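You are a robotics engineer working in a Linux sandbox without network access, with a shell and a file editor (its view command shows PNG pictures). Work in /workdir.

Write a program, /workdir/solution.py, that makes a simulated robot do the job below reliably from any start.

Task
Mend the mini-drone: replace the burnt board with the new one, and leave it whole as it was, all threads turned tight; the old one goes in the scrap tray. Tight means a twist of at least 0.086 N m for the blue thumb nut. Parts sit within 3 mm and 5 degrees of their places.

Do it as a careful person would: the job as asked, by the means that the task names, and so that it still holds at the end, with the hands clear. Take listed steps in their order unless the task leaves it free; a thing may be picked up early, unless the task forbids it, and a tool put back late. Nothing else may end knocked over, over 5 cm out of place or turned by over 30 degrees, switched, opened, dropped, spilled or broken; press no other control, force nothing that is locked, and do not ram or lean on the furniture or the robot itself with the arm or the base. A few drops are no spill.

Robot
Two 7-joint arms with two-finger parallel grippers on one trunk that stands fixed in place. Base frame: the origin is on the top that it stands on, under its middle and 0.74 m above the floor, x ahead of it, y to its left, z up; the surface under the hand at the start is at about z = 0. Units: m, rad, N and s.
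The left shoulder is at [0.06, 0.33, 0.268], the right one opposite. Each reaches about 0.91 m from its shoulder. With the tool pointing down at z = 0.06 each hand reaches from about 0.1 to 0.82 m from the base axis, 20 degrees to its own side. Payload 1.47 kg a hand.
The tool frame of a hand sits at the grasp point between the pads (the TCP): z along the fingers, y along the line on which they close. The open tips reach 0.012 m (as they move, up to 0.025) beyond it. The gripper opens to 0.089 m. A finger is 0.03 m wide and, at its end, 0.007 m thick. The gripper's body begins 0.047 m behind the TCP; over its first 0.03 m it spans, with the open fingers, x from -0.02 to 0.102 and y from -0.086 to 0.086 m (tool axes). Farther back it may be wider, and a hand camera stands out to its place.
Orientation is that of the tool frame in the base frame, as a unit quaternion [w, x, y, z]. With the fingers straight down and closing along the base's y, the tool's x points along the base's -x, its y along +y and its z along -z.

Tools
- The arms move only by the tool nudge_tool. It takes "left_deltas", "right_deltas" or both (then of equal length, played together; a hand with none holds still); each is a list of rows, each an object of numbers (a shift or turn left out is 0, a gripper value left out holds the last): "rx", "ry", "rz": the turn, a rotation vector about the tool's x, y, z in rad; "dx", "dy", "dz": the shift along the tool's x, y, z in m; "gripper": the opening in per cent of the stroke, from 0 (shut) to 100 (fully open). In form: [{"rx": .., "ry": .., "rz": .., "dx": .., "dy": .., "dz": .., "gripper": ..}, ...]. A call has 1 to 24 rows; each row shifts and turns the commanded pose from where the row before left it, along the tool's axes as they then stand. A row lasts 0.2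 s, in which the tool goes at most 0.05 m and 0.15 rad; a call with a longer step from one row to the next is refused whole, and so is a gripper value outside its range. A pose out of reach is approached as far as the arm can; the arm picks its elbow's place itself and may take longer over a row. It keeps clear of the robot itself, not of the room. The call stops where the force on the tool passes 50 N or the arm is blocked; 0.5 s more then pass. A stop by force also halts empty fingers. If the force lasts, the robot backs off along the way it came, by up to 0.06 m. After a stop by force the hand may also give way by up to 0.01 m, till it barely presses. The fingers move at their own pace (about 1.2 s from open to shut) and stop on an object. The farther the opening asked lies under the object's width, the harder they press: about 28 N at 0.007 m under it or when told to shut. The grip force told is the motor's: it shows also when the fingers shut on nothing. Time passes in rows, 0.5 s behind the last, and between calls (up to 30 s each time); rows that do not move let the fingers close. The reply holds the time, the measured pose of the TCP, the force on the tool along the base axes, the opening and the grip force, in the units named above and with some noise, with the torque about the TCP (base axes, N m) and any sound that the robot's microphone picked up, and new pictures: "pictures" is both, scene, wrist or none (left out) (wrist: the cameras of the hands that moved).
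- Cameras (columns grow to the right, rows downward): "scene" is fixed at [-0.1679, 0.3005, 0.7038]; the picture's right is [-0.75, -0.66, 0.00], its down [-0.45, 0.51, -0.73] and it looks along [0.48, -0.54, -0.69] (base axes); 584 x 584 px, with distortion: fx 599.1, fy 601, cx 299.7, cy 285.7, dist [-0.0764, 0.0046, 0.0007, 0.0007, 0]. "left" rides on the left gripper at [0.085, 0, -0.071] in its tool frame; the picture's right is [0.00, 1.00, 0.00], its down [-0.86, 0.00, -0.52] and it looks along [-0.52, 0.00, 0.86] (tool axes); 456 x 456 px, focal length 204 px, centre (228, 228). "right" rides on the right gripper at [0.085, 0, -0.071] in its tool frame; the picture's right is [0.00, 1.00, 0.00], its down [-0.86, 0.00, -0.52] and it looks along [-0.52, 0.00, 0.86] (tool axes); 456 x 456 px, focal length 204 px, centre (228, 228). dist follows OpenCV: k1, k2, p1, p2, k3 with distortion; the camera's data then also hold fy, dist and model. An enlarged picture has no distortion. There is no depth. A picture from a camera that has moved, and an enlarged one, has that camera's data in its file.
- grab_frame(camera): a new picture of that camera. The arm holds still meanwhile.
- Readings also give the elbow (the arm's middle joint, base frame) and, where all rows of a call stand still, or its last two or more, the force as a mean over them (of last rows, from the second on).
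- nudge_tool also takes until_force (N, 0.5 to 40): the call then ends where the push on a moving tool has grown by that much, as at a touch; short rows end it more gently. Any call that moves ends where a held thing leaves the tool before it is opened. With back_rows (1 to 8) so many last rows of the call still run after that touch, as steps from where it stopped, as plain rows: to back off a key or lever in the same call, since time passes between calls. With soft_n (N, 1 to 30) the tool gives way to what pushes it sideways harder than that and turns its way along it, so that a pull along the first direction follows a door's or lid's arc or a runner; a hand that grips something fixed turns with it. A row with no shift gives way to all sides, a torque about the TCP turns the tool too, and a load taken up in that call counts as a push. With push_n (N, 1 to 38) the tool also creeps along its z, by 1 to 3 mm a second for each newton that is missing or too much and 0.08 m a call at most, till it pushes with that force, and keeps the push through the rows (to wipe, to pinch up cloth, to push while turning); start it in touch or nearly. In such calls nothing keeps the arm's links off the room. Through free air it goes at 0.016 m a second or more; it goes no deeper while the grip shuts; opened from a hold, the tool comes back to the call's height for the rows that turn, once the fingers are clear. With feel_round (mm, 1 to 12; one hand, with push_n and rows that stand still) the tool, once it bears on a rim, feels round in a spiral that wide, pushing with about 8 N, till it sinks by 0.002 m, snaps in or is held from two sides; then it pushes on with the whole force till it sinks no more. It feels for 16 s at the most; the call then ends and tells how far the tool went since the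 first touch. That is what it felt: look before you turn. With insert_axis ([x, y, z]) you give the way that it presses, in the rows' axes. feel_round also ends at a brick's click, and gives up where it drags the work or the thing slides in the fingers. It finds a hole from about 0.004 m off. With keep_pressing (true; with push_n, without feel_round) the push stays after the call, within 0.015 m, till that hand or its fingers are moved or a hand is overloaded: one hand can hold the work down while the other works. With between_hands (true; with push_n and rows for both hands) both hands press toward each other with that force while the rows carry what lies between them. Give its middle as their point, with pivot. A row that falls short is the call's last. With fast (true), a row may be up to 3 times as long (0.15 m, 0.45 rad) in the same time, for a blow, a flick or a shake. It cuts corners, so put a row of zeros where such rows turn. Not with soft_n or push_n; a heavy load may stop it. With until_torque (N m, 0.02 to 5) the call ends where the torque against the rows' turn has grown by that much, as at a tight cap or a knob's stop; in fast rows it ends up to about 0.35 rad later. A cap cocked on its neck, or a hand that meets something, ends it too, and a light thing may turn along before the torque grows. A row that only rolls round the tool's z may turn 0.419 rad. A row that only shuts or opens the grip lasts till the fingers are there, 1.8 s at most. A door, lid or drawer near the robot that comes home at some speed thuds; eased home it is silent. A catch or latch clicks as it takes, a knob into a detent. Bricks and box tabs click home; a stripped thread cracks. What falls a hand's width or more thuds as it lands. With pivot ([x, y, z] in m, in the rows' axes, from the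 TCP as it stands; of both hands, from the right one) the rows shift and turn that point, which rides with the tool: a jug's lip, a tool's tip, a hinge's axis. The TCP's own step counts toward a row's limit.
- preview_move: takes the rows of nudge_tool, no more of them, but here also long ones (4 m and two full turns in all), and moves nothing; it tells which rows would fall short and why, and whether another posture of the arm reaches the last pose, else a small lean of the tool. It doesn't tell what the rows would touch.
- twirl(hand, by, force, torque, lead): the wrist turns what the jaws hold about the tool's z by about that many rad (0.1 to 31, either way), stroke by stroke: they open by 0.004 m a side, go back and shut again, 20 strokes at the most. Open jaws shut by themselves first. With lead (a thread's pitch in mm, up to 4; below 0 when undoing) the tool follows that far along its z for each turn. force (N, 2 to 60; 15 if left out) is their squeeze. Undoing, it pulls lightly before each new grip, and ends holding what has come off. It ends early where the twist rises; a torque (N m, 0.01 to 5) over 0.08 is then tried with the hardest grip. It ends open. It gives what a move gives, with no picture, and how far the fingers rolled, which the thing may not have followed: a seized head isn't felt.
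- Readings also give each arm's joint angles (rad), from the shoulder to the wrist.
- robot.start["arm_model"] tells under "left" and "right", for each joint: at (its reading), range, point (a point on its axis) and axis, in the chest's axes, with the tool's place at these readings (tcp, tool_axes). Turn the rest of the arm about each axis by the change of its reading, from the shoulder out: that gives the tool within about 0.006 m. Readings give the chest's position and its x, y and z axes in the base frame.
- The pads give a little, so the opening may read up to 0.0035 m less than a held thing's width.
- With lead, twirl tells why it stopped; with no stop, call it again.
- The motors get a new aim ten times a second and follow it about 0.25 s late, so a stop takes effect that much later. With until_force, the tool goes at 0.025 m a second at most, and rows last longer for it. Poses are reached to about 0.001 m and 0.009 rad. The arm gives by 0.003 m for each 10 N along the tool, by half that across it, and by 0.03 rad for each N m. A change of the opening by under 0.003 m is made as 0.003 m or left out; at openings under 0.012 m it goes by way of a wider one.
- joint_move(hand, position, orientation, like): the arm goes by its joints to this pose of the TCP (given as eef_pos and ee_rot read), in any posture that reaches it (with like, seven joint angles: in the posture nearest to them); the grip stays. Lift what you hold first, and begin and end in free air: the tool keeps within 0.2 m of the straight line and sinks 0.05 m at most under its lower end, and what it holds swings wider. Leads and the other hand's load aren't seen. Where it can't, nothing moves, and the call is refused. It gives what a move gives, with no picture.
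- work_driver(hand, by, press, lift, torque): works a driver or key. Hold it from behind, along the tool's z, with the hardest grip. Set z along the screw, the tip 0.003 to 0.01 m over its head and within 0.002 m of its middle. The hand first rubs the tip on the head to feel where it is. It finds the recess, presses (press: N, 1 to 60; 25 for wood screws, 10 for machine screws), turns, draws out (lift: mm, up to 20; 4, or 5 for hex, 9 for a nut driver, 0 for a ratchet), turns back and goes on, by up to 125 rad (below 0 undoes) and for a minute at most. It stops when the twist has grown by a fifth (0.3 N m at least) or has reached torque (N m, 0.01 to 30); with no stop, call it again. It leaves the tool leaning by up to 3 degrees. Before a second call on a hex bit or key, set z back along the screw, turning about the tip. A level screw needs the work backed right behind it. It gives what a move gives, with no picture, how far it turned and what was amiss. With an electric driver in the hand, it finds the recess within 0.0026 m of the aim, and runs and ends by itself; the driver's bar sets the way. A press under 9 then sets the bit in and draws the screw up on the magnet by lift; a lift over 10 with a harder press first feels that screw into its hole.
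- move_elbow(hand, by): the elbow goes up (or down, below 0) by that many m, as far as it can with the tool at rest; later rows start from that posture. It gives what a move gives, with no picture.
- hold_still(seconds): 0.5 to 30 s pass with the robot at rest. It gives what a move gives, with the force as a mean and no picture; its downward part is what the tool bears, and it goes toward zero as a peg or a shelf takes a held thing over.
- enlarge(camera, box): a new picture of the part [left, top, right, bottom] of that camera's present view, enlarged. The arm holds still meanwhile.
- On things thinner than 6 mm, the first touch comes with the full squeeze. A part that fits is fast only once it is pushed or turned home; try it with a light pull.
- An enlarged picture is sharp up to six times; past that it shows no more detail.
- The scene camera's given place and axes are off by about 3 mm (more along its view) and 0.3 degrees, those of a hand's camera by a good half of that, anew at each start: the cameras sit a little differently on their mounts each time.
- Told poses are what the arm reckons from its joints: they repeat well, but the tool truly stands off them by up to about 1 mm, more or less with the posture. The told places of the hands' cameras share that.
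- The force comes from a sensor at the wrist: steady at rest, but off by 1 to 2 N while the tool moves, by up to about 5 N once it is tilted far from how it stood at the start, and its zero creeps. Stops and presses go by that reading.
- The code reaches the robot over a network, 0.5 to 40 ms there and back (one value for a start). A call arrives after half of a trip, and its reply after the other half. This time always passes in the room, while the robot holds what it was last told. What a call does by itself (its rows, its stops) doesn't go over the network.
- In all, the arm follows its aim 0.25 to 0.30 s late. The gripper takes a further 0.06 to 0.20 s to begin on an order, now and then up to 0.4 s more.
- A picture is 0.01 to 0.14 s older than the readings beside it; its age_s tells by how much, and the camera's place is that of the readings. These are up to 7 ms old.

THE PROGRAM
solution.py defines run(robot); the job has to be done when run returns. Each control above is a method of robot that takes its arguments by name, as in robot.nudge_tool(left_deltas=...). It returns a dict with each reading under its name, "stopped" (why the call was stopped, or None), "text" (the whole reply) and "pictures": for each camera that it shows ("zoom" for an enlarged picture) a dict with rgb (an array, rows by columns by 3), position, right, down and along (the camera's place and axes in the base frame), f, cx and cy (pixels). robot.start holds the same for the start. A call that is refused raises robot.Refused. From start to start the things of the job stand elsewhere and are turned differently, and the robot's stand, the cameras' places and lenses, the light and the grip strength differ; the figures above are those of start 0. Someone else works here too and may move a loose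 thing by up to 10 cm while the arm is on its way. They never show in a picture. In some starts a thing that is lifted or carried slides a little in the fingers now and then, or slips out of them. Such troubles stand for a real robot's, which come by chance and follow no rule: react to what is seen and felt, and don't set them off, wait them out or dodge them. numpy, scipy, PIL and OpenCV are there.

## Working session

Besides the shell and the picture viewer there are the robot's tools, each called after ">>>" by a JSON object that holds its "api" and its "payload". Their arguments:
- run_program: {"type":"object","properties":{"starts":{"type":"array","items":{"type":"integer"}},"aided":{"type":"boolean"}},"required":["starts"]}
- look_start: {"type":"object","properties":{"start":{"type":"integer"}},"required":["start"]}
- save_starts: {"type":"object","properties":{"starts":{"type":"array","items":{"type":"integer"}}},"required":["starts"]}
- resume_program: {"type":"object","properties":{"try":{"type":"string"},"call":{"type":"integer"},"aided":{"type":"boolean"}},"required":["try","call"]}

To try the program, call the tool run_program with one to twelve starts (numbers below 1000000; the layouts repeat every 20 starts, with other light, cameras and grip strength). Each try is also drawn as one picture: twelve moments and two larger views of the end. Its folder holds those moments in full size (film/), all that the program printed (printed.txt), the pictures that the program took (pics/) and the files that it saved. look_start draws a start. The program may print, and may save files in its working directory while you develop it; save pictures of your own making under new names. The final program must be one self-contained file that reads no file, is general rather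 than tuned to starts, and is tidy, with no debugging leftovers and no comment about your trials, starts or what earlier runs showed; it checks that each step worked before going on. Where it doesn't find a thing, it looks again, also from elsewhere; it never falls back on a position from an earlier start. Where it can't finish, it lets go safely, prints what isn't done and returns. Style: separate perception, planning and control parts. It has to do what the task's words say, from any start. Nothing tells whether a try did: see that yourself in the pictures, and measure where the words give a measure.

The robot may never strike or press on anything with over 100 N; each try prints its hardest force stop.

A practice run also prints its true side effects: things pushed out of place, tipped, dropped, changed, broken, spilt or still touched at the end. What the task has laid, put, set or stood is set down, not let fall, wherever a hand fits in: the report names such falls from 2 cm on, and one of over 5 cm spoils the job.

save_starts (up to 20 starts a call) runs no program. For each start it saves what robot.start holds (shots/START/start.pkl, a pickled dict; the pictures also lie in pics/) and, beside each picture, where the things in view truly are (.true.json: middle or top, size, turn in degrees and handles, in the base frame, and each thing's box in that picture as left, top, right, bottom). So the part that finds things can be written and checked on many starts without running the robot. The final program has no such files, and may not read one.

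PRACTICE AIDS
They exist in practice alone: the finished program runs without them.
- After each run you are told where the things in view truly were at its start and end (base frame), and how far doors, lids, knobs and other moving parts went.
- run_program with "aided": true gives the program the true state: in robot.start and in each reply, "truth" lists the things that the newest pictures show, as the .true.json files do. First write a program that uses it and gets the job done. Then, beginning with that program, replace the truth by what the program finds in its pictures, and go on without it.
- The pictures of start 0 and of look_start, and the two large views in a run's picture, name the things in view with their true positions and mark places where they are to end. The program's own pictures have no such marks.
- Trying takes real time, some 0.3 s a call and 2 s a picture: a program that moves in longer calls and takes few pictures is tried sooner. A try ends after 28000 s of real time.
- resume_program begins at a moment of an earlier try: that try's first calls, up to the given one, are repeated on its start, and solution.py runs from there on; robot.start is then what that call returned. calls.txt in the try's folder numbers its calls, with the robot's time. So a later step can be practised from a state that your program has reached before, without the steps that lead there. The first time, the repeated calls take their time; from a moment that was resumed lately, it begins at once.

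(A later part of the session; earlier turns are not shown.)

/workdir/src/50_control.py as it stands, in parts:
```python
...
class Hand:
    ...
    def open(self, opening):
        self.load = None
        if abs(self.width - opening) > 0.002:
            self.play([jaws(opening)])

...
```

>>> {"api": "run_program", "payload": {"starts": [214,215,216,217,218,219,220,221,222,223,224,225]}}

```text
start 214: the program ran to its end; ended at 804 s after 509 calls; force stops 0; side effects: none; picture: runs/042_start214/film.png
truly, at the start (base frame, m): ducted frame middle [0.29, -0.127, 0.03], turned -90.0 degrees; new board middle [0.352, 0.073, 0.005], turned -121.0 degrees; drone canopy middle [0.291, -0.127, 0.043], turned -90.0 degrees; blue thumb nut middle [0.26, -0.127, 0.059], turned -90.0 degrees; blue thumb nut middle [0.322, -0.127, 0.059], turned -90.0 degrees; burnt board middle [0.291, -0.127, 0.038], turned -90.0 degrees; scrap tray top [0.23, -0.3, 0.004], turned -93.0 degrees; mini-drone leaflet middle [0.538, -0.121, 0.133], turned -82.0 degrees; scrap tray middle [0.23, -0.3, 0.011], turned -93.0 degrees; lithium cell middle [0.381, 0.193, 0.041], turned -90.0 degrees; lithium cell middle [0.329, 0.193, 0.041], turned -90.0 degrees; lithium cell middle [0.381, 0.245, 0.041], turned -90.0 degrees; spares pad middle [0.23, 0.06, 0.004], turned -86.0 degrees; lithium cell middle [0.329, 0.245, 0.041], turned -90.0 degrees
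truly, at the end (base frame, m): ducted frame middle [0.29, -0.129, 0.03], turned -85.0 degrees; new board middle [0.292, -0.129, 0.038], turned -85.0 degrees; drone canopy middle [0.292, -0.129, 0.043], turned -85.0 degrees; blue thumb nut middle [0.261, -0.132, 0.059], turned -17.0 degrees; blue thumb nut middle [0.322, -0.126, 0.059], turned -44.0 degrees; burnt board middle [0.227, -0.3, 0.009], turned -93.0 degrees; scrap tray top [0.23, -0.3, 0.004], turned -93.0 degrees; mini-drone leaflet middle [0.538, -0.121, 0.133], turned -82.0 degrees; scrap tray middle [0.23, -0.3, 0.011], turned -93.0 degrees; spares pad middle [0.23, 0.06, 0.004], turned -86.0 degrees; lithium cell middle [0.329, 0.193, 0.041], turned -90.0 degrees; lithium cell middle [0.381, 0.193, 0.041], turned -90.0 degrees; red socket cap middle [0.243, 0.21, 0.014], turned -90.0 degrees; lithium cell middle [0.329, 0.245, 0.041], turned -90.0 degrees; lithium cell middle [0.381, 0.245, 0.041], turned -90.0 degrees; brass thumb nut middle [0.187, 0.21, 0.012], turned 90.0 degrees
done: look over the table
done: take off the first nut
done: take off the second nut
done: take off the canopy
done: scrap the burnt board
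done: put on the new board
done: put on the canopy
done: put on the first nut
done: put on the second nut
done: tighten the first nut
done: tighten the second nut
done: inspect the drone

start 215: the program ran to its end; ended at 575 s after 382 calls; force stops 0; side effects: none; picture: runs/042_start215/film.png
truly, at the start (base frame, m): ducted frame middle [0.211, -0.156, 0.03], turned -88.0 degrees; new board middle [0.398, -0.119, 0.005], turned 22.0 degrees; drone canopy middle [0.212, -0.156, 0.043], turned -88.0 degrees; blue thumb nut middle [0.181, -0.158, 0.059], turned -88.0 degrees; blue thumb nut middle [0.243, -0.155, 0.059], turned -88.0 degrees; burnt board middle [0.212, -0.156, 0.038], turned -88.0 degrees; scrap tray top [0.28, -0.35, 0.004], turned -93.0 degrees; mini-drone leaflet middle [0.611, -0.158, 0.133], turned -90.0 degrees; lithium cell middle [0.379, 0.143, 0.041], turned -90.0 degrees; spares pad middle [0.28, 0.01, 0.004], turned -86.0 degrees; lithium cell middle [0.431, 0.143, 0.041], turned -90.0 degrees; scrap tray middle [0.28, -0.35, 0.011], turned -93.0 degrees; lithium cell middle [0.379, 0.195, 0.041], turned -90.0 degrees; lithium cell middle [0.431, 0.195, 0.041], turned -90.0 degrees; red socket cap middle [0.293, 0.16, 0.014], turned -90.0 degrees; cell stand middle [0.405, 0.195, 0.009], turned -90.0 degrees
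truly, at the end (base frame, m): ducted frame middle [0.209, -0.155, 0.03], turned -75.0 degrees; new board middle [0.398, -0.119, 0.005], turned 22.0 degrees; drone canopy middle [0.398, -0.028, 0.01], turned -137.0 degrees; blue thumb nut middle [0.19, -0.018, 0.006], turned -7.0 degrees; blue thumb nut middle [0.358, -0.164, 0.006], turned 105.0 degrees; burnt board middle [0.212, -0.154, 0.038], turned -75.0 degrees; scrap tray top [0.28, -0.35, 0.004], turned -93.0 degrees; spares pad middle [0.28, 0.01, 0.004], turned -86.0 degrees; scrap tray middle [0.28, -0.35, 0.011], turned -93.0 degrees; brass thumb nut middle [0.237, 0.16, 0.012], turned 90.0 degrees; red socket cap middle [0.293, 0.16, 0.014], turned -90.0 degrees; lithium cell middle [0.379, 0.143, 0.041], turned -90.0 degrees; lithium cell middle [0.431, 0.143, 0.041], turned -90.0 degrees; small parts board middle [0.265, 0.195, 0.01], turned -90.0 degrees; mini-drone leaflet middle [0.611, -0.158, 0.133], turned -90.0 degrees; lithium cell middle [0.379, 0.195, 0.041], turned -90.0 degrees
done: look over the table
done: take off the first nut
done: take off the second nut
done: take off the canopy
scrap the burnt board: the burnt board is stuck, and lifts the drone with it
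scrap the burnt board: the burnt board is stuck, and lifts the drone with it
scrap the burnt board: the burnt board is stuck, and lifts the drone with it
scrap the burnt board: the burnt board is stuck, and lifts the drone with it
scrap the burnt board: the burnt board is stuck, and lifts the drone with it
scrap the burnt board: the burnt board is stuck, and lifts the drone with it
scrap the burnt board: the burnt board is stuck, and lifts the drone with it
scrap the burnt board: the burnt board is stuck, and lifts the drone with it
not done: scrap the burnt board, put on the new board, put on the canopy, put on the first nut, put on the second nut, tighten the first nut, tighten the second nut, inspect the drone

start 216: the program ran to its end; ended at 837 s after 515 calls; force stops 0; side effects: none; picture: runs/042_start216/film.png
truly, at the start (base frame, m): ducted frame middle [0.241, -0.118, 0.03], turned -86.0 degrees; new board middle [0.378, -0.039, 0.005], turned -99.0 degrees; drone canopy middle [0.242, -0.118, 0.043], turned -86.0 degrees; blue thumb nut middle [0.211, -0.12, 0.059], turned -86.0 degrees; blue thumb nut middle [0.273, -0.116, 0.059], turned -86.0 degrees; burnt board middle [0.242, -0.118, 0.038], turned -86.0 degrees; scrap tray top [0.23, -0.3, 0.004], turned -93.0 degrees; mini-drone leaflet middle [0.527, -0.13, 0.133], turned -89.0 degrees; scrap tray middle [0.23, -0.3, 0.011], turned -93.0 degrees; spares pad middle [0.23, 0.06, 0.004], turned -86.0 degrees; lithium cell middle [0.381, 0.193, 0.041], turned -90.0 degrees; lithium cell middle [0.329, 0.193, 0.041], turned -90.0 degrees; lithium cell middle [0.381, 0.245, 0.041], turned -90.0 degrees; lithium cell middle [0.329, 0.245, 0.041], turned -90.0 degrees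; red socket cap middle [0.243, 0.21, 0.014], turned -90.0 degrees; cell stand middle [0.355, 0.245, 0.009], turned -90.0 degrees
truly, at the end (base frame, m): ducted frame middle [0.242, -0.118, 0.03], turned -84.0 degrees; new board middle [0.243, -0.118, 0.038], turned -84.0 degrees; drone canopy middle [0.243, -0.118, 0.043], turned -84.0 degrees; blue thumb nut middle [0.212, -0.121, 0.059], turned -52.0 degrees; blue thumb nut middle [0.274, -0.114, 0.059], turned -60.0 degrees; burnt board middle [0.229, -0.3, 0.009], turned -93.0 degrees; scrap tray top [0.23, -0.3, 0.004], turned -93.0 degrees; spares pad middle [0.23, 0.06, 0.004], turned -86.0 degrees; scrap tray middle [0.23, -0.3, 0.011], turned -93.0 degrees; mini-drone leaflet middle [0.527, -0.13, 0.133], turned -89.0 degrees; lithium cell middle [0.329, 0.193, 0.041], turned -90.0 degrees; lithium cell middle [0.381, 0.193, 0.041], turned -90.0 degrees; red socket cap middle [0.243, 0.21, 0.014], turned -90.0 degrees; brass thumb nut middle [0.187, 0.21, 0.012], turned 90.0 degrees; lithium cell middle [0.329, 0.245, 0.041], turned -90.0 degrees; lithium cell middle [0.381, 0.245, 0.041], turned -90.0 degrees
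done: look over the table
done: take off the first nut
done: take off the second nut
done: take off the canopy
done: scrap the burnt board
done: put on the new board
done: put on the canopy
done: put on the first nut
done: put on the second nut
done: tighten the first nut
done: tighten the second nut
done: inspect the drone

start 217: the program ran to its end; ended at 841 s after 525 calls; force stops 0; side effects: none; picture: runs/042_start217/film.png
truly, at the start (base frame, m): ducted frame middle [0.189, -0.127, 0.03], turned -86.0 degrees; new board middle [0.161, 0.077, 0.005], turned -124.0 degrees; drone canopy middle [0.19, -0.127, 0.043], turned -86.0 degrees; blue thumb nut middle [0.159, -0.129, 0.059], turned -86.0 degrees; blue thumb nut middle [0.221, -0.125, 0.059], turned -86.0 degrees; burnt board middle [0.19, -0.127, 0.038], turned -86.0 degrees; scrap tray top [0.28, -0.3, 0.004], turned -93.0 degrees; scrap tray middle [0.28, -0.3, 0.011], turned -93.0 degrees; mini-drone leaflet middle [0.582, -0.128, 0.133], turned -93.0 degrees; spares pad middle [0.28, 0.06, 0.004], turned -86.0 degrees; lithium cell middle [0.379, 0.193, 0.041], turned -90.0 degrees; lithium cell middle [0.431, 0.193, 0.041], turned -90.0 degrees; lithium cell middle [0.379, 0.245, 0.041], turned -90.0 degrees; lithium cell middle [0.431, 0.245, 0.041], turned -90.0 degrees; red socket cap middle [0.293, 0.21, 0.014], turned -90.0 degrees; cell stand middle [0.405, 0.245, 0.009], turned -90.0 degrees
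truly, at the end (base frame, m): ducted frame middle [0.195, -0.125, 0.03], turned -82.0 degrees; new board middle [0.196, -0.125, 0.038], turned -82.0 degrees; drone canopy middle [0.195, -0.125, 0.043], turned -82.0 degrees; blue thumb nut middle [0.165, -0.129, 0.059], turned -13.0 degrees; blue thumb nut middle [0.226, -0.121, 0.059], turned -20.0 degrees; burnt board middle [0.28, -0.3, 0.009], turned 177.0 degrees; scrap tray top [0.28, -0.3, 0.004], turned -93.0 degrees; scrap tray middle [0.28, -0.3, 0.011], turned -93.0 degrees; spares pad middle [0.28, 0.06, 0.004], turned -86.0 degrees; mini-drone leaflet middle [0.582, -0.128, 0.133], turned -93.0 degrees; brass thumb nut middle [0.237, 0.21, 0.012], turned 90.0 degrees; lithium cell middle [0.379, 0.193, 0.041], turned -90.0 degrees; red socket cap middle [0.293, 0.21, 0.014], turned -90.0 degrees; lithium cell middle [0.431, 0.193, 0.041], turned -90.0 degrees; small parts board middle [0.265, 0.245, 0.01], turned -90.0 degrees; lithium cell middle [0.379, 0.245, 0.041], turned -90.0 degrees
done: look over the table
done: take off the first nut
done: take off the second nut
done: take off the canopy
done: scrap the burnt board
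done: put on the new board
done: put on the canopy
done: put on the first nut
done: put on the second nut
done: tighten the first nut
done: tighten the second nut
done: inspect the drone

start 218: the program ran to its end; ended at 816 s after 506 calls; force stops 0; side effects: none; picture: runs/042_start218/film.png
truly, at the start (base frame, m): ducted frame middle [0.281, -0.118, 0.03], turned -97.0 degrees; new board middle [0.133, -0.002, 0.005], turned -102.0 degrees; drone canopy middle [0.282, -0.119, 0.043], turned -97.0 degrees; blue thumb nut middle [0.251, -0.115, 0.059], turned -97.0 degrees; blue thumb nut middle [0.312, -0.123, 0.059], turned -97.0 degrees; burnt board middle [0.282, -0.119, 0.038], turned -97.0 degrees; scrap tray top [0.23, -0.3, 0.004], turned -93.0 degrees; mini-drone leaflet middle [0.525, -0.055, 0.133], turned -90.0 degrees; scrap tray middle [0.23, -0.3, 0.011], turned -93.0 degrees; spares pad middle [0.23, 0.06, 0.004], turned -86.0 degrees; lithium cell middle [0.381, 0.193, 0.041], turned -90.0 degrees; lithium cell middle [0.329, 0.193, 0.041], turned -90.0 degrees; lithium cell middle [0.381, 0.245, 0.041], turned -90.0 degrees; lithium cell middle [0.329, 0.245, 0.041], turned -90.0 degrees; red socket cap middle [0.243, 0.21, 0.014], turned -90.0 degrees; cell stand middle [0.355, 0.245, 0.009], turned -90.0 degrees
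truly, at the end (base frame, m): ducted frame middle [0.281, -0.122, 0.03], turned -94.0 degrees; new board middle [0.282, -0.122, 0.038], turned -94.0 degrees; drone canopy middle [0.281, -0.122, 0.043], turned -94.0 degrees; blue thumb nut middle [0.251, -0.12, 0.059], turned -81.0 degrees; blue thumb nut middle [0.313, -0.124, 0.059], turned -5.0 degrees; burnt board middle [0.228, -0.3, 0.009], turned -94.0 degrees; scrap tray top [0.23, -0.3, 0.004], turned -93.0 degrees; mini-drone leaflet middle [0.525, -0.055, 0.133], turned -90.0 degrees; scrap tray middle [0.23, -0.3, 0.011], turned -93.0 degrees; spares pad middle [0.23, 0.06, 0.004], turned -86.0 degrees; lithium cell middle [0.329, 0.193, 0.041], turned -90.0 degrees; lithium cell middle [0.381, 0.193, 0.041], turned -90.0 degrees; red socket cap middle [0.243, 0.21, 0.014], turned -90.0 degrees; lithium cell middle [0.329, 0.245, 0.041], turned -90.0 degrees; brass thumb nut middle [0.187, 0.21, 0.012], turned 90.0 degrees; lithium cell middle [0.381, 0.245, 0.041], turned -90.0 degrees
done: look over the table
done: take off the first nut
done: take off the second nut
done: take off the canopy
done: scrap the burnt board
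done: put on the new board
done: put on the canopy
done: put on the first nut
done: put on the second nut
done: tighten the first nut
done: tighten the second nut
done: inspect the drone

start 219: the program ran to its end; ended at 841 s after 540 calls; force stops 0; side effects: none; picture: runs/042_start219/film.png
truly, at the start (base frame, m): ducted frame middle [0.326, -0.125, 0.03], turned -92.0 degrees; new board middle [0.315, 0.03, 0.005], turned -29.0 degrees; drone canopy middle [0.327, -0.125, 0.043], turned -92.0 degrees; blue thumb nut middle [0.296, -0.124, 0.059], turned -92.0 degrees; blue thumb nut middle [0.358, -0.126, 0.059], turned -92.0 degrees; burnt board middle [0.327, -0.125, 0.038], turned -92.0 degrees; scrap tray top [0.23, -0.3, 0.004], turned -93.0 degrees; mini-drone leaflet middle [0.569, -0.115, 0.133], turned -90.0 degrees; lithium cell middle [0.381, 0.193, 0.041], turned -90.0 degrees; lithium cell middle [0.329, 0.193, 0.041], turned -90.0 degrees; lithium cell middle [0.381, 0.245, 0.041], turned -90.0 degrees; lithium cell middle [0.329, 0.245, 0.041], turned -90.0 degrees; spares pad middle [0.23, 0.06, 0.004], turned -86.0 degrees; cell stand middle [0.355, 0.245, 0.009], turned -90.0 degrees; scrap tray middle [0.23, -0.3, 0.011], turned -93.0 degrees; lithium cell middle [0.381, 0.297, 0.041], turned -90.0 degrees
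truly, at the end (base frame, m): ducted frame middle [0.329, -0.124, 0.03], turned -84.0 degrees; new board middle [0.33, -0.124, 0.038], turned -84.0 degrees; drone canopy middle [0.329, -0.124, 0.043], turned -84.0 degrees; blue thumb nut middle [0.299, -0.127, 0.059], turned -8.0 degrees; blue thumb nut middle [0.36, -0.121, 0.059], turned 6.0 degrees; burnt board middle [0.23, -0.301, 0.009], turned -93.0 degrees; scrap tray top [0.23, -0.3, 0.004], turned -93.0 degrees; mini-drone leaflet middle [0.569, -0.115, 0.133], turned -90.0 degrees; scrap tray middle [0.23, -0.3, 0.011], turned -93.0 degrees; spares pad middle [0.23, 0.06, 0.004], turned -86.0 degrees; lithium cell middle [0.381, 0.193, 0.041], turned -90.0 degrees; lithium cell middle [0.329, 0.193, 0.041], turned -90.0 degrees; red socket cap middle [0.243, 0.21, 0.014], turned -90.0 degrees; lithium cell middle [0.381, 0.245, 0.041], turned -90.0 degrees; lithium cell middle [0.329, 0.245, 0.041], turned -90.0 degrees; cell stand middle [0.355, 0.245, 0.009], turned -90.0 degrees
done: look over the table
done: take off the first nut
done: take off the second nut
done: take off the canopy
done: scrap the burnt board
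done: put on the new board
done: put on the canopy
done: put on the first nut
done: put on the second nut
done: tighten the first nut
done: tighten the second nut
done: inspect the drone

start 220: the program ran to its end; ended at 826 s after 511 calls; force stops 0; side effects: none; picture: runs/042_start220/film.png
truly, at the start (base frame, m): ducted frame middle [0.204, -0.113, 0.03], turned -79.0 degrees; new board middle [0.353, -0.088, 0.005], turned 112.0 degrees; drone canopy middle [0.205, -0.113, 0.043], turned -79.0 degrees; blue thumb nut middle [0.174, -0.119, 0.059], turned -79.0 degrees; blue thumb nut middle [0.235, -0.106, 0.059], turned -79.0 degrees; burnt board middle [0.205, -0.113, 0.038], turned -79.0 degrees; scrap tray top [0.23, -0.3, 0.004], turned -93.0 degrees; mini-drone leaflet middle [0.525, -0.149, 0.133], turned -94.0 degrees; scrap tray middle [0.23, -0.3, 0.011], turned -93.0 degrees; lithium cell middle [0.381, 0.193, 0.041], turned -90.0 degrees; lithium cell middle [0.329, 0.193, 0.041], turned -90.0 degrees; spares pad middle [0.23, 0.06, 0.004], turned -86.0 degrees; lithium cell middle [0.381, 0.245, 0.041], turned -90.0 degrees; cell stand middle [0.355, 0.245, 0.009], turned -90.0 degrees
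truly, at the end (base frame, m): ducted frame middle [0.206, -0.113, 0.03], turned -72.0 degrees; new board middle [0.208, -0.112, 0.038], turned -72.0 degrees; drone canopy middle [0.207, -0.112, 0.043], turned -73.0 degrees; blue thumb nut middle [0.178, -0.122, 0.059], turned -25.0 degrees; blue thumb nut middle [0.237, -0.103, 0.059], turned 139.0 degrees; burnt board middle [0.229, -0.3, 0.009], turned -93.0 degrees; scrap tray top [0.23, -0.3, 0.004], turned -93.0 degrees; spares pad middle [0.23, 0.06, 0.004], turned -86.0 degrees; scrap tray middle [0.23, -0.3, 0.011], turned -93.0 degrees; mini-drone leaflet middle [0.525, -0.149, 0.133], turned -94.0 degrees; lithium cell middle [0.329, 0.193, 0.041], turned -90.0 degrees; red socket cap middle [0.243, 0.21, 0.014], turned -90.0 degrees; lithium cell middle [0.381, 0.193, 0.041], turned -90.0 degrees; brass thumb nut middle [0.187, 0.21, 0.012], turned 90.0 degrees; lithium cell middle [0.329, 0.245, 0.041], turned -90.0 degrees; small parts board middle [0.215, 0.245, 0.01], turned -90.0 degrees
done: look over the table
done: take off the first nut
done: take off the second nut
done: take off the canopy
done: scrap the burnt board
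done: put on the new board
done: put on the canopy
done: put on the first nut
done: put on the second nut
done: tighten the first nut
done: tighten the second nut
done: inspect the drone

start 221: the program ran to its end; ended at 824 s after 517 calls; force stops 0; side effects: none; picture: runs/042_start221/film.png
truly, at the start (base frame, m): ducted frame middle [0.184, -0.179, 0.03], turned -92.0 degrees; new board middle [0.264, 0.024, 0.01], turned 142.0 degrees; drone canopy middle [0.185, -0.179, 0.043], turned -92.0 degrees; blue thumb nut middle [0.154, -0.177, 0.059], turned -92.0 degrees; blue thumb nut middle [0.216, -0.18, 0.059], turned -92.0 degrees; burnt board middle [0.185, -0.179, 0.038], turned -92.0 degrees; scrap tray top [0.23, -0.35, 0.004], turned -93.0 degrees; scrap tray middle [0.23, -0.35, 0.011], turned -93.0 degrees; mini-drone leaflet middle [0.543, -0.164, 0.133], turned -89.0 degrees; spares pad middle [0.312, -0.004, 0.004], turned -108.0 degrees; lithium cell middle [0.381, 0.143, 0.041], turned -90.0 degrees; lithium cell middle [0.329, 0.143, 0.041], turned -90.0 degrees; lithium cell middle [0.381, 0.195, 0.041], turned -90.0 degrees; lithium cell middle [0.329, 0.195, 0.041], turned -90.0 degrees; red socket cap middle [0.243, 0.16, 0.014], turned -90.0 degrees; cell stand middle [0.355, 0.195, 0.009], turned -90.0 degrees
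truly, at the end (base frame, m): ducted frame middle [0.187, -0.181, 0.03], turned -89.0 degrees; new board middle [0.188, -0.181, 0.038], turned -89.0 degrees; drone canopy middle [0.188, -0.181, 0.043], turned -89.0 degrees; blue thumb nut middle [0.157, -0.182, 0.059], turned -32.0 degrees; blue thumb nut middle [0.219, -0.181, 0.059], turned -52.0 degrees; burnt board middle [0.23, -0.35, 0.009], turned -93.0 degrees; scrap tray top [0.23, -0.35, 0.004], turned -93.0 degrees; scrap tray middle [0.23, -0.35, 0.011], turned -93.0 degrees; spares pad middle [0.312, -0.004, 0.004], turned -108.0 degrees; mini-drone leaflet middle [0.543, -0.164, 0.133], turned -89.0 degrees; lithium cell middle [0.329, 0.143, 0.041], turned -90.0 degrees; red socket cap middle [0.243, 0.16, 0.014], turned -90.0 degrees; brass thumb nut middle [0.187, 0.16, 0.012], turned 90.0 degrees; lithium cell middle [0.381, 0.143, 0.041], turned -90.0 degrees; lithium cell middle [0.329, 0.195, 0.041], turned -90.0 degrees; small parts board middle [0.215, 0.195, 0.01], turned -90.0 degrees
done: look over the table
done: take off the first nut
done: take off the second nut
done: take off the canopy
done: scrap the burnt board
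done: put on the new board
done: put on the canopy
done: put on the first nut
done: put on the second nut
done: tighten the first nut
done: tighten the second nut
done: inspect the drone

start 222: the program ran to its end; ended at 954 s after 645 calls; force stops 0; side effects: none; picture: runs/042_start222/film.png
truly, at the start (base frame, m): ducted frame middle [0.352, -0.105, 0.03], turned -82.0 degrees; new board middle [0.176, -0.167, 0.005], turned 26.0 degrees; drone canopy middle [0.353, -0.105, 0.043], turned -82.0 degrees; blue thumb nut middle [0.322, -0.109, 0.059], turned -82.0 degrees; blue thumb nut middle [0.384, -0.101, 0.059], turned -82.0 degrees; burnt board middle [0.353, -0.105, 0.038], turned -82.0 degrees; scrap tray top [0.23, -0.3, 0.004], turned -93.0 degrees; mini-drone leaflet middle [0.569, -0.115, 0.133], turned -90.0 degrees; lithium cell middle [0.381, 0.193, 0.041], turned -90.0 degrees; lithium cell middle [0.329, 0.193, 0.041], turned -90.0 degrees; lithium cell middle [0.381, 0.245, 0.041], turned -90.0 degrees; scrap tray middle [0.23, -0.3, 0.011], turned -93.0 degrees; lithium cell middle [0.329, 0.245, 0.041], turned -90.0 degrees; spares pad middle [0.23, 0.06, 0.004], turned -86.0 degrees; cell stand middle [0.355, 0.245, 0.009], turned -90.0 degrees; lithium cell middle [0.381, 0.297, 0.041], turned -90.0 degrees
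truly, at the end (base frame, m): ducted frame middle [0.346, -0.108, 0.03], turned -77.0 degrees; new board middle [0.348, -0.108, 0.038], turned -77.0 degrees; drone canopy middle [0.347, -0.108, 0.043], turned -77.0 degrees; blue thumb nut middle [0.317, -0.115, 0.059], turned -18.0 degrees; blue thumb nut middle [0.377, -0.1, 0.059], turned 19.0 degrees; burnt board middle [0.229, -0.3, 0.009], turned -93.0 degrees; scrap tray top [0.23, -0.3, 0.004], turned -93.0 degrees; mini-drone leaflet middle [0.569, -0.115, 0.133], turned -90.0 degrees; spares pad middle [0.23, 0.06, 0.004], turned -86.0 degrees; scrap tray middle [0.23, -0.3, 0.011], turned -93.0 degrees; lithium cell middle [0.381, 0.193, 0.041], turned -90.0 degrees; lithium cell middle [0.329, 0.193, 0.041], turned -90.0 degrees; lithium cell middle [0.381, 0.245, 0.041], turned -90.0 degrees; lithium cell middle [0.329, 0.245, 0.041], turned -90.0 degrees; red socket cap middle [0.243, 0.21, 0.014], turned -90.0 degrees; cell stand middle [0.355, 0.245, 0.009], turned -90.0 degrees
done: look over the table
done: take off the first nut
take off the second nut: the second nut slipped out of the fingers
done: take off the second nut
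done: take off the canopy
scrap the burnt board: the scrap tray isn't in view
scrap the burnt board: the scrap tray isn't in view
scrap the burnt board: the burnt board slipped out of the fingers
done: scrap the burnt board
done: put on the new board
done: put on the canopy
done: put on the first nut
done: put on the second nut
done: tighten the first nut
tighten the second nut: the second nut isn't where it was
done: tighten the second nut
done: inspect the drone

start 223: the program ran to its end; ended at 824 s after 519 calls; force stops 0; side effects: none; picture: runs/042_start223/film.png
truly, at the start (base frame, m): ducted frame middle [0.237, -0.117, 0.03], turned -91.0 degrees; new board middle [0.202, 0.12, 0.013], turned 38.0 degrees; drone canopy middle [0.238, -0.117, 0.043], turned -91.0 degrees; blue thumb nut middle [0.207, -0.117, 0.059], turned -91.0 degrees; blue thumb nut middle [0.269, -0.118, 0.059], turned -91.0 degrees; burnt board middle [0.238, -0.117, 0.038], turned -91.0 degrees; scrap tray top [0.23, -0.3, 0.004], turned -93.0 degrees; scrap tray middle [0.23, -0.3, 0.011], turned -93.0 degrees; mini-drone leaflet middle [0.509, -0.219, 0.133], turned -77.0 degrees; lithium cell middle [0.381, 0.193, 0.041], turned -90.0 degrees; lithium cell middle [0.329, 0.193, 0.041], turned -90.0 degrees; spares pad middle [0.217, 0.087, 0.004], turned -102.0 degrees; lithium cell middle [0.381, 0.245, 0.041], turned -90.0 degrees; lithium cell middle [0.329, 0.245, 0.041], turned -90.0 degrees; red socket cap middle [0.243, 0.21, 0.014], turned -90.0 degrees; cell stand middle [0.355, 0.245, 0.009], turned -90.0 degrees
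truly, at the end (base frame, m): ducted frame middle [0.239, -0.117, 0.03], turned -87.0 degrees; new board middle [0.24, -0.117, 0.038], turned -87.0 degrees; drone canopy middle [0.24, -0.118, 0.043], turned -87.0 degrees; blue thumb nut middle [0.209, -0.119, 0.059], turned 0.0 degrees; blue thumb nut middle [0.271, -0.116, 0.059], turned -50.0 degrees; burnt board middle [0.228, -0.3, 0.009], turned -93.0 degrees; scrap tray top [0.23, -0.3, 0.004], turned -93.0 degrees; scrap tray middle [0.23, -0.3, 0.011], turned -93.0 degrees; mini-drone leaflet middle [0.509, -0.219, 0.133], turned -77.0 degrees; spares pad middle [0.217, 0.087, 0.004], turned -102.0 degrees; lithium cell middle [0.329, 0.193, 0.041], turned -90.0 degrees; lithium cell middle [0.381, 0.193, 0.041], turned -90.0 degrees; red socket cap middle [0.243, 0.21, 0.014], turned -90.0 degrees; brass thumb nut middle [0.187, 0.21, 0.012], turned 90.0 degrees; lithium cell middle [0.329, 0.245, 0.041], turned -90.0 degrees; lithium cell middle [0.381, 0.245, 0.041], turned -90.0 degrees
done: look over the table
done: take off the first nut
done: take off the second nut
done: take off the canopy
done: scrap the burnt board
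done: put on the new board
done: put on the canopy
done: put on the first nut
done: put on the second nut
done: tighten the first nut
done: tighten the second nut
done: inspect the drone

start 224: the program ran to its end; ended at 887 s after 551 calls; force stops 0; side effects: none; picture: runs/042_start224/film.png
truly, at the start (base frame, m): ducted frame middle [0.188, -0.147, 0.03], turned -90.0 degrees; new board middle [0.074, 0.039, 0.011], turned -17.0 degrees; drone canopy middle [0.189, -0.147, 0.043], turned -90.0 degrees; blue thumb nut middle [0.158, -0.147, 0.059], turned -90.0 degrees; blue thumb nut middle [0.22, -0.147, 0.059], turned -90.0 degrees; burnt board middle [0.189, -0.147, 0.038], turned -90.0 degrees; scrap tray top [0.18, -0.35, 0.004], turned -93.0 degrees; mini-drone leaflet middle [0.461, -0.208, 0.133], turned -93.0 degrees; scrap tray middle [0.18, -0.35, 0.011], turned -93.0 degrees; lithium cell middle [0.331, 0.143, 0.041], turned -90.0 degrees; lithium cell middle [0.279, 0.143, 0.041], turned -90.0 degrees; lithium cell middle [0.331, 0.195, 0.041], turned -90.0 degrees; lithium cell middle [0.279, 0.195, 0.041], turned -90.0 degrees; cell stand middle [0.305, 0.195, 0.009], turned -90.0 degrees; lithium cell middle [0.331, 0.247, 0.041], turned -90.0 degrees; red socket cap middle [0.193, 0.16, 0.014], turned -90.0 degrees
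truly, at the end (base frame, m): ducted frame middle [0.189, -0.149, 0.03], turned -86.0 degrees; new board middle [0.19, -0.149, 0.038], turned -86.0 degrees; drone canopy middle [0.19, -0.148, 0.043], turned -86.0 degrees; blue thumb nut middle [0.159, -0.151, 0.059], turned -48.0 degrees; blue thumb nut middle [0.221, -0.147, 0.059], turned -23.0 degrees; burnt board middle [0.2, -0.351, 0.009], turned -93.0 degrees; scrap tray top [0.18, -0.35, 0.004], turned -93.0 degrees; mini-drone leaflet middle [0.461, -0.208, 0.133], turned -93.0 degrees; scrap tray middle [0.18, -0.35, 0.011], turned -93.0 degrees; spares pad middle [0.121, 0.048, 0.004], turned -89.0 degrees; lithium cell middle [0.279, 0.143, 0.041], turned -90.0 degrees; lithium cell middle [0.331, 0.143, 0.041], turned -90.0 degrees; red socket cap middle [0.193, 0.16, 0.014], turned -90.0 degrees; brass thumb nut middle [0.137, 0.16, 0.012], turned 90.0 degrees; lithium cell middle [0.279, 0.195, 0.041], turned -90.0 degrees; lithium cell middle [0.331, 0.195, 0.041], turned -90.0 degrees
done: look over the table
done: take off the first nut
done: take off the second nut
done: take off the canopy
done: scrap the burnt board
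done: put on the new board
done: put on the canopy
done: put on the first nut
done: put on the second nut
done: tighten the first nut
done: tighten the second nut
done: inspect the drone

start 225: the program ran to its end; ended at 957 s after 623 calls; force stops 0; side effects: none; picture: runs/042_start225/film.png
truly, at the start (base frame, m): ducted frame middle [0.211, -0.162, 0.03], turned -98.0 degrees; new board middle [0.458, -0.169, 0.005], turned -76.0 degrees; drone canopy middle [0.212, -0.162, 0.043], turned -98.0 degrees; blue thumb nut middle [0.181, -0.158, 0.059], turned -98.0 degrees; blue thumb nut middle [0.243, -0.166, 0.059], turned -98.0 degrees; burnt board middle [0.212, -0.162, 0.038], turned -98.0 degrees; scrap tray top [0.28, -0.35, 0.004], turned -93.0 degrees; mini-drone leaflet middle [0.61, -0.151, 0.133], turned -89.0 degrees; lithium cell middle [0.431, 0.143, 0.041], turned -90.0 degrees; lithium cell middle [0.379, 0.143, 0.041], turned -90.0 degrees; lithium cell middle [0.431, 0.195, 0.041], turned -90.0 degrees; lithium cell middle [0.379, 0.195, 0.041], turned -90.0 degrees; scrap tray middle [0.28, -0.35, 0.011], turned -93.0 degrees; cell stand middle [0.405, 0.195, 0.009], turned -90.0 degrees; spares pad middle [0.28, 0.01, 0.004], turned -86.0 degrees; lithium cell middle [0.431, 0.247, 0.041], turned -90.0 degrees
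truly, at the end (base frame, m): ducted frame middle [0.212, -0.165, 0.03], turned -92.0 degrees; new board middle [0.214, -0.165, 0.038], turned -92.0 degrees; drone canopy middle [0.213, -0.165, 0.043], turned -92.0 degrees; blue thumb nut middle [0.182, -0.164, 0.059], turned -128.0 degrees; blue thumb nut middle [0.244, -0.166, 0.059], turned 5.0 degrees; burnt board middle [0.281, -0.329, 0.009], turned 177.0 degrees; scrap tray top [0.28, -0.35, 0.004], turned -93.0 degrees; spares pad middle [0.28, 0.01, 0.004], turned -86.0 degrees; scrap tray middle [0.28, -0.35, 0.011], turned -93.0 degrees; lithium cell middle [0.379, 0.143, 0.041], turned -90.0 degrees; brass thumb nut middle [0.237, 0.16, 0.012], turned 90.0 degrees; mini-drone leaflet middle [0.61, -0.151, 0.133], turned -89.0 degrees; red socket cap middle [0.293, 0.16, 0.014], turned -90.0 degrees; lithium cell middle [0.431, 0.143, 0.041], turned -90.0 degrees; small parts board middle [0.265, 0.195, 0.01], turned -90.0 degrees; lithium cell middle [0.379, 0.195, 0.041], turned -90.0 degrees
done: look over the table
take off the first nut: the first nut slipped out of the fingers
done: take off the first nut
take off the second nut: the second nut slipped out of the fingers
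done: take off the second nut
done: take off the canopy
done: scrap the burnt board
done: put on the new board
done: put on the canopy
put on the first nut: the first nut isn't where it was
done: put on the first nut
done: put on the second nut
done: tighten the first nut
done: tighten the second nut
done: inspect the drone
```

```bash
cd /workdir && ls runs/042_start215 runs/042_start215/pics | head -120 | tr '\n' ' '; echo; sed -n '1,3p' runs/042_start215/calls.txt | cut -c1-300; wc -l runs/042_start215/calls.txt
```

```text
runs/042_start215: calls.txt film film.png pics printed.txt solution.py  runs/042_start215/pics: 000_left.json 000_left.png 000_right.json 000_right.png 000_scene.json 000_scene.png 002_left.json 002_left.png 007_left.json 007_left.png 010_left.json 010_left.png 014_zoom.json 014_zoom.png 016_zoom.json 016_zoom.png 018_zoom.json 018_zoom.png 021_zoom.json 021_zoom.png 023_zoom.json 023_zoom.png 028_zoom.json 028_zoom.png 030_zoom.json 030_zoom.png 037_zoom.json 037_zoom.png 091_zoom.json 091_zoom.png 099_zoom.json 099_zoom.png 109_zoom.json 109_zoom.png 112_zoom.json 112_zoom.png 116_zoom.json 116_zoom.png 165_zoom.json 165_zoom.png 170_zoom.json 170_zoom.png 180_zoom.json 180_zoom.png 183_zoom.json 183_zoom.png 188_zoom.json 188_zoom.png 192_zoom.json 192_zoom.png 198_zoom.json 198_zoom.png 208_zoom.json 208_zoom.png 210_zoom.json 210_zoom.png 215_zoom.json 215_zoom.png 220_zoom.json 220_zoom.png 232_zoom.json 232_zoom.png 235_zoom.json 235_zoom.png 240_zoom.json 240_zoom.png 244_zoom.json 244_zoom.png 258_left.json 258_left.png 260_left.json 260_left.png 264_zoom.json 264_zoom.png 266_zoom.json 266_zoom.png 271_zoom.json 271_zoom.png 275_zoom.json 275_zoom.png 288_zoom.json 288_zoom.png 290_zoom.json 290_zoom.png 295_zoom.json 295_zoom.png 300_zoom.json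 300_zoom.png 313_left.json 313_left.png 316_left.json 316_left.png 319_zoom.json 319_zoom.png 321_zoom.json 321_zoom.png 326_zoom.json 326_zoom.png 330_zoom.json 330_zoom.png 343_zoom.json 343_zoom.png 345_zoom.json 345_zoom.png 347_left.json 347_left.png 349_left.json 349_left.png 353_zoom.json 353_zoom.png 355_zoom.json 
1 1.0 s hold_still
2 1.1 s grab_frame
3 2.0 s move_elbow
382 runs/042_start215/calls.txt
```

View /workdir/runs/042_start215/film.png

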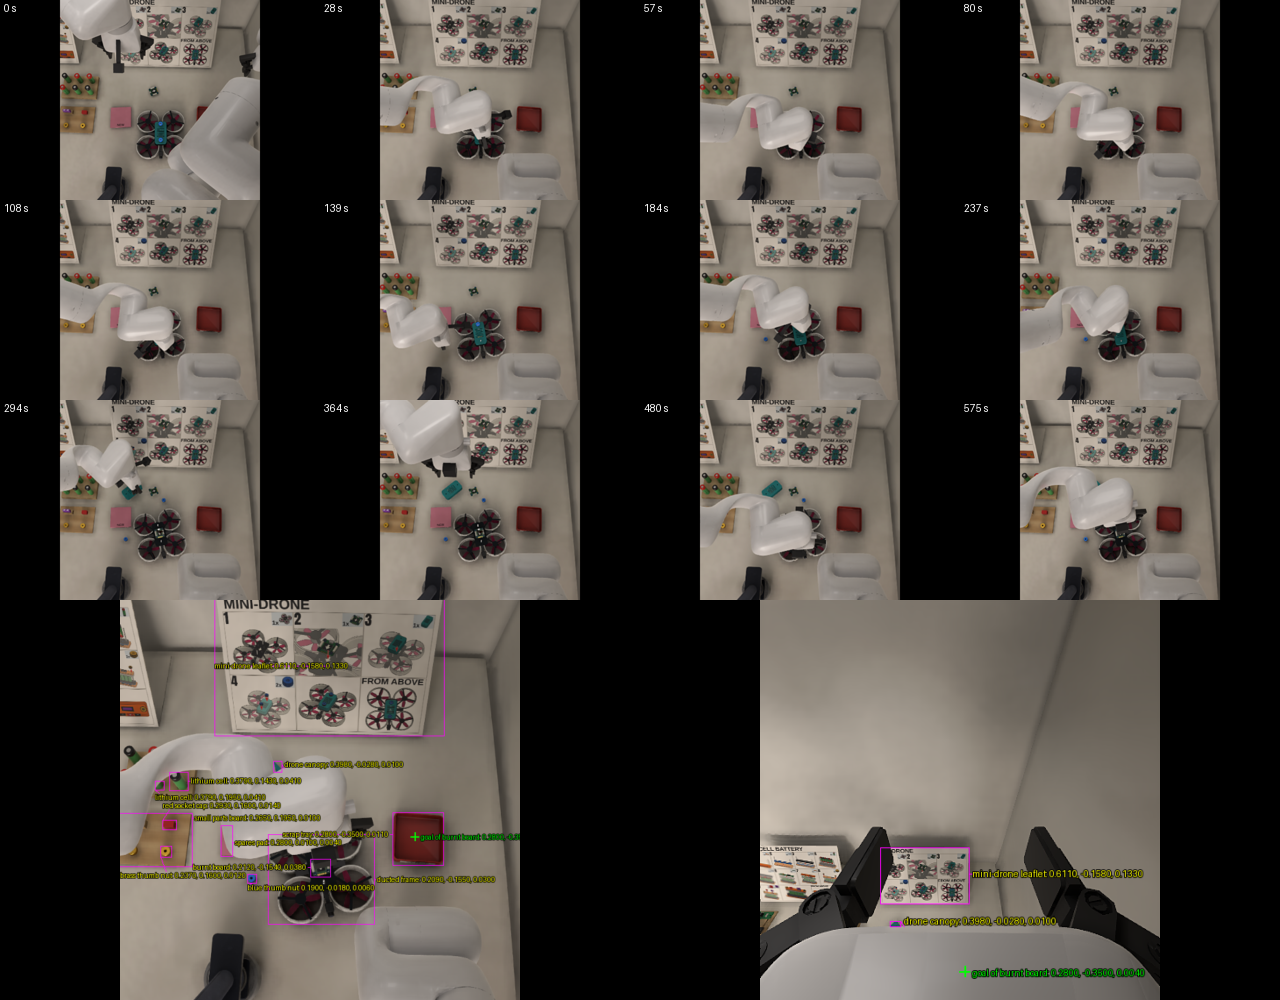

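```bash
cd /workdir && python - <<'EOF'
from PIL import Image, ImageDraw
ids=[183,188,192,198,208,210,215,220,232,235,240,244]
W=400
S=Image.new('RGB',(4*W,3*W))
for k,i in enumerate(ids):
    im=Image.open(f'runs/042_start215/pics/{i:03d}_zoom.png').resize((W,W)); ImageDraw.Draw(im).text((4,4),str(i),fill=(255,255,0)); S.paste(im,(k%4*W,k//4*W))
S.save('/tmp/s215.png')
EOF
sed -n '176,262p' runs/042_start215/calls.txt | tr '\n' ';'
```

```text
176 299.2 s enlarge;177 300.5 s preview_move;178 301.7 s nudge_tool;179 304.8 s nudge_tool;180 305.9 s hold_still;181 305.9 s enlarge;182 307.9 s nudge_tool;183 310.1 s nudge_tool;184 311.4 s nudge_tool;185 311.5 s enlarge;186 312.9 s nudge_tool;187 314.0 s hold_still;188 315.7 s nudge_tool;189 316.7 s nudge_tool;190 318.1 s nudge_tool;191 319.0 s nudge_tool;192 320.6 s nudge_tool;193 322.0 s nudge_tool;194 322.8 s move_elbow;195 322.9 s preview_move;196 325.1 s nudge_tool;197 325.1 s enlarge;198 327.1 s nudge_tool;199 327.1 s enlarge;200 328.4 s preview_move;201 330.0 s nudge_tool;202 331.7 s nudge_tool;203 332.8 s hold_still;204 332.8 s enlarge;205 334.8 s nudge_tool;206 337.0 s nudge_tool;207 338.4 s nudge_tool;208 338.4 s enlarge;209 339.8 s nudge_tool;210 340.9 s hold_still;211 342.6 s nudge_tool;212 343.8 s nudge_tool;213 345.2 s nudge_tool;214 346.3 s nudge_tool;215 347.9 s nudge_tool;216 349.3 s nudge_tool;217 350.1 s move_elbow;218 352.9 s nudge_tool;219 355.0 s joint_move;220 357.6 s nudge_tool;221 357.6 s grab_frame;222 361.4 s nudge_tool;223 361.5 s grab_frame;224 364.1 s preview_move;225 367.3 s nudge_tool;226 367.3 s enlarge;227 369.3 s nudge_tool;228 369.3 s enlarge;229 370.4 s preview_move;230 371.9 s nudge_tool;231 373.9 s nudge_tool;232 374.9 s hold_still;233 375.0 s enlarge;234 376.8 s nudge_tool;235 378.9 s nudge_tool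;236 380.3 s nudge_tool;237 380.4 s enlarge;238 381.8 s nudge_tool;239 382.8 s hold_still;240 384.6 s nudge_tool;241 385.8 s nudge_tool;242 387.1 s nudge_tool;243 388.3 s nudge_tool;244 389.9 s nudge_tool;245 391.2 s nudge_tool;246 392.1 s move_elbow;247 392.1 s preview_move;248 394.3 s nudge_tool;249 394.4 s enlarge;250 396.3 s nudge_tool;251 396.4 s enlarge;252 397.5 s preview_move;253 398.9 s nudge_tool;254 400.6 s nudge_tool;255 401.7 s hold_still;256 401.7 s enlarge;257 403.7 s nudge_tool;258 405.9 s nudge_tool;259 407.3 s nudge_tool;260 407.3 s enlarge;261 408.7 s nudge_tool;262 409.8 s hold_still;
```

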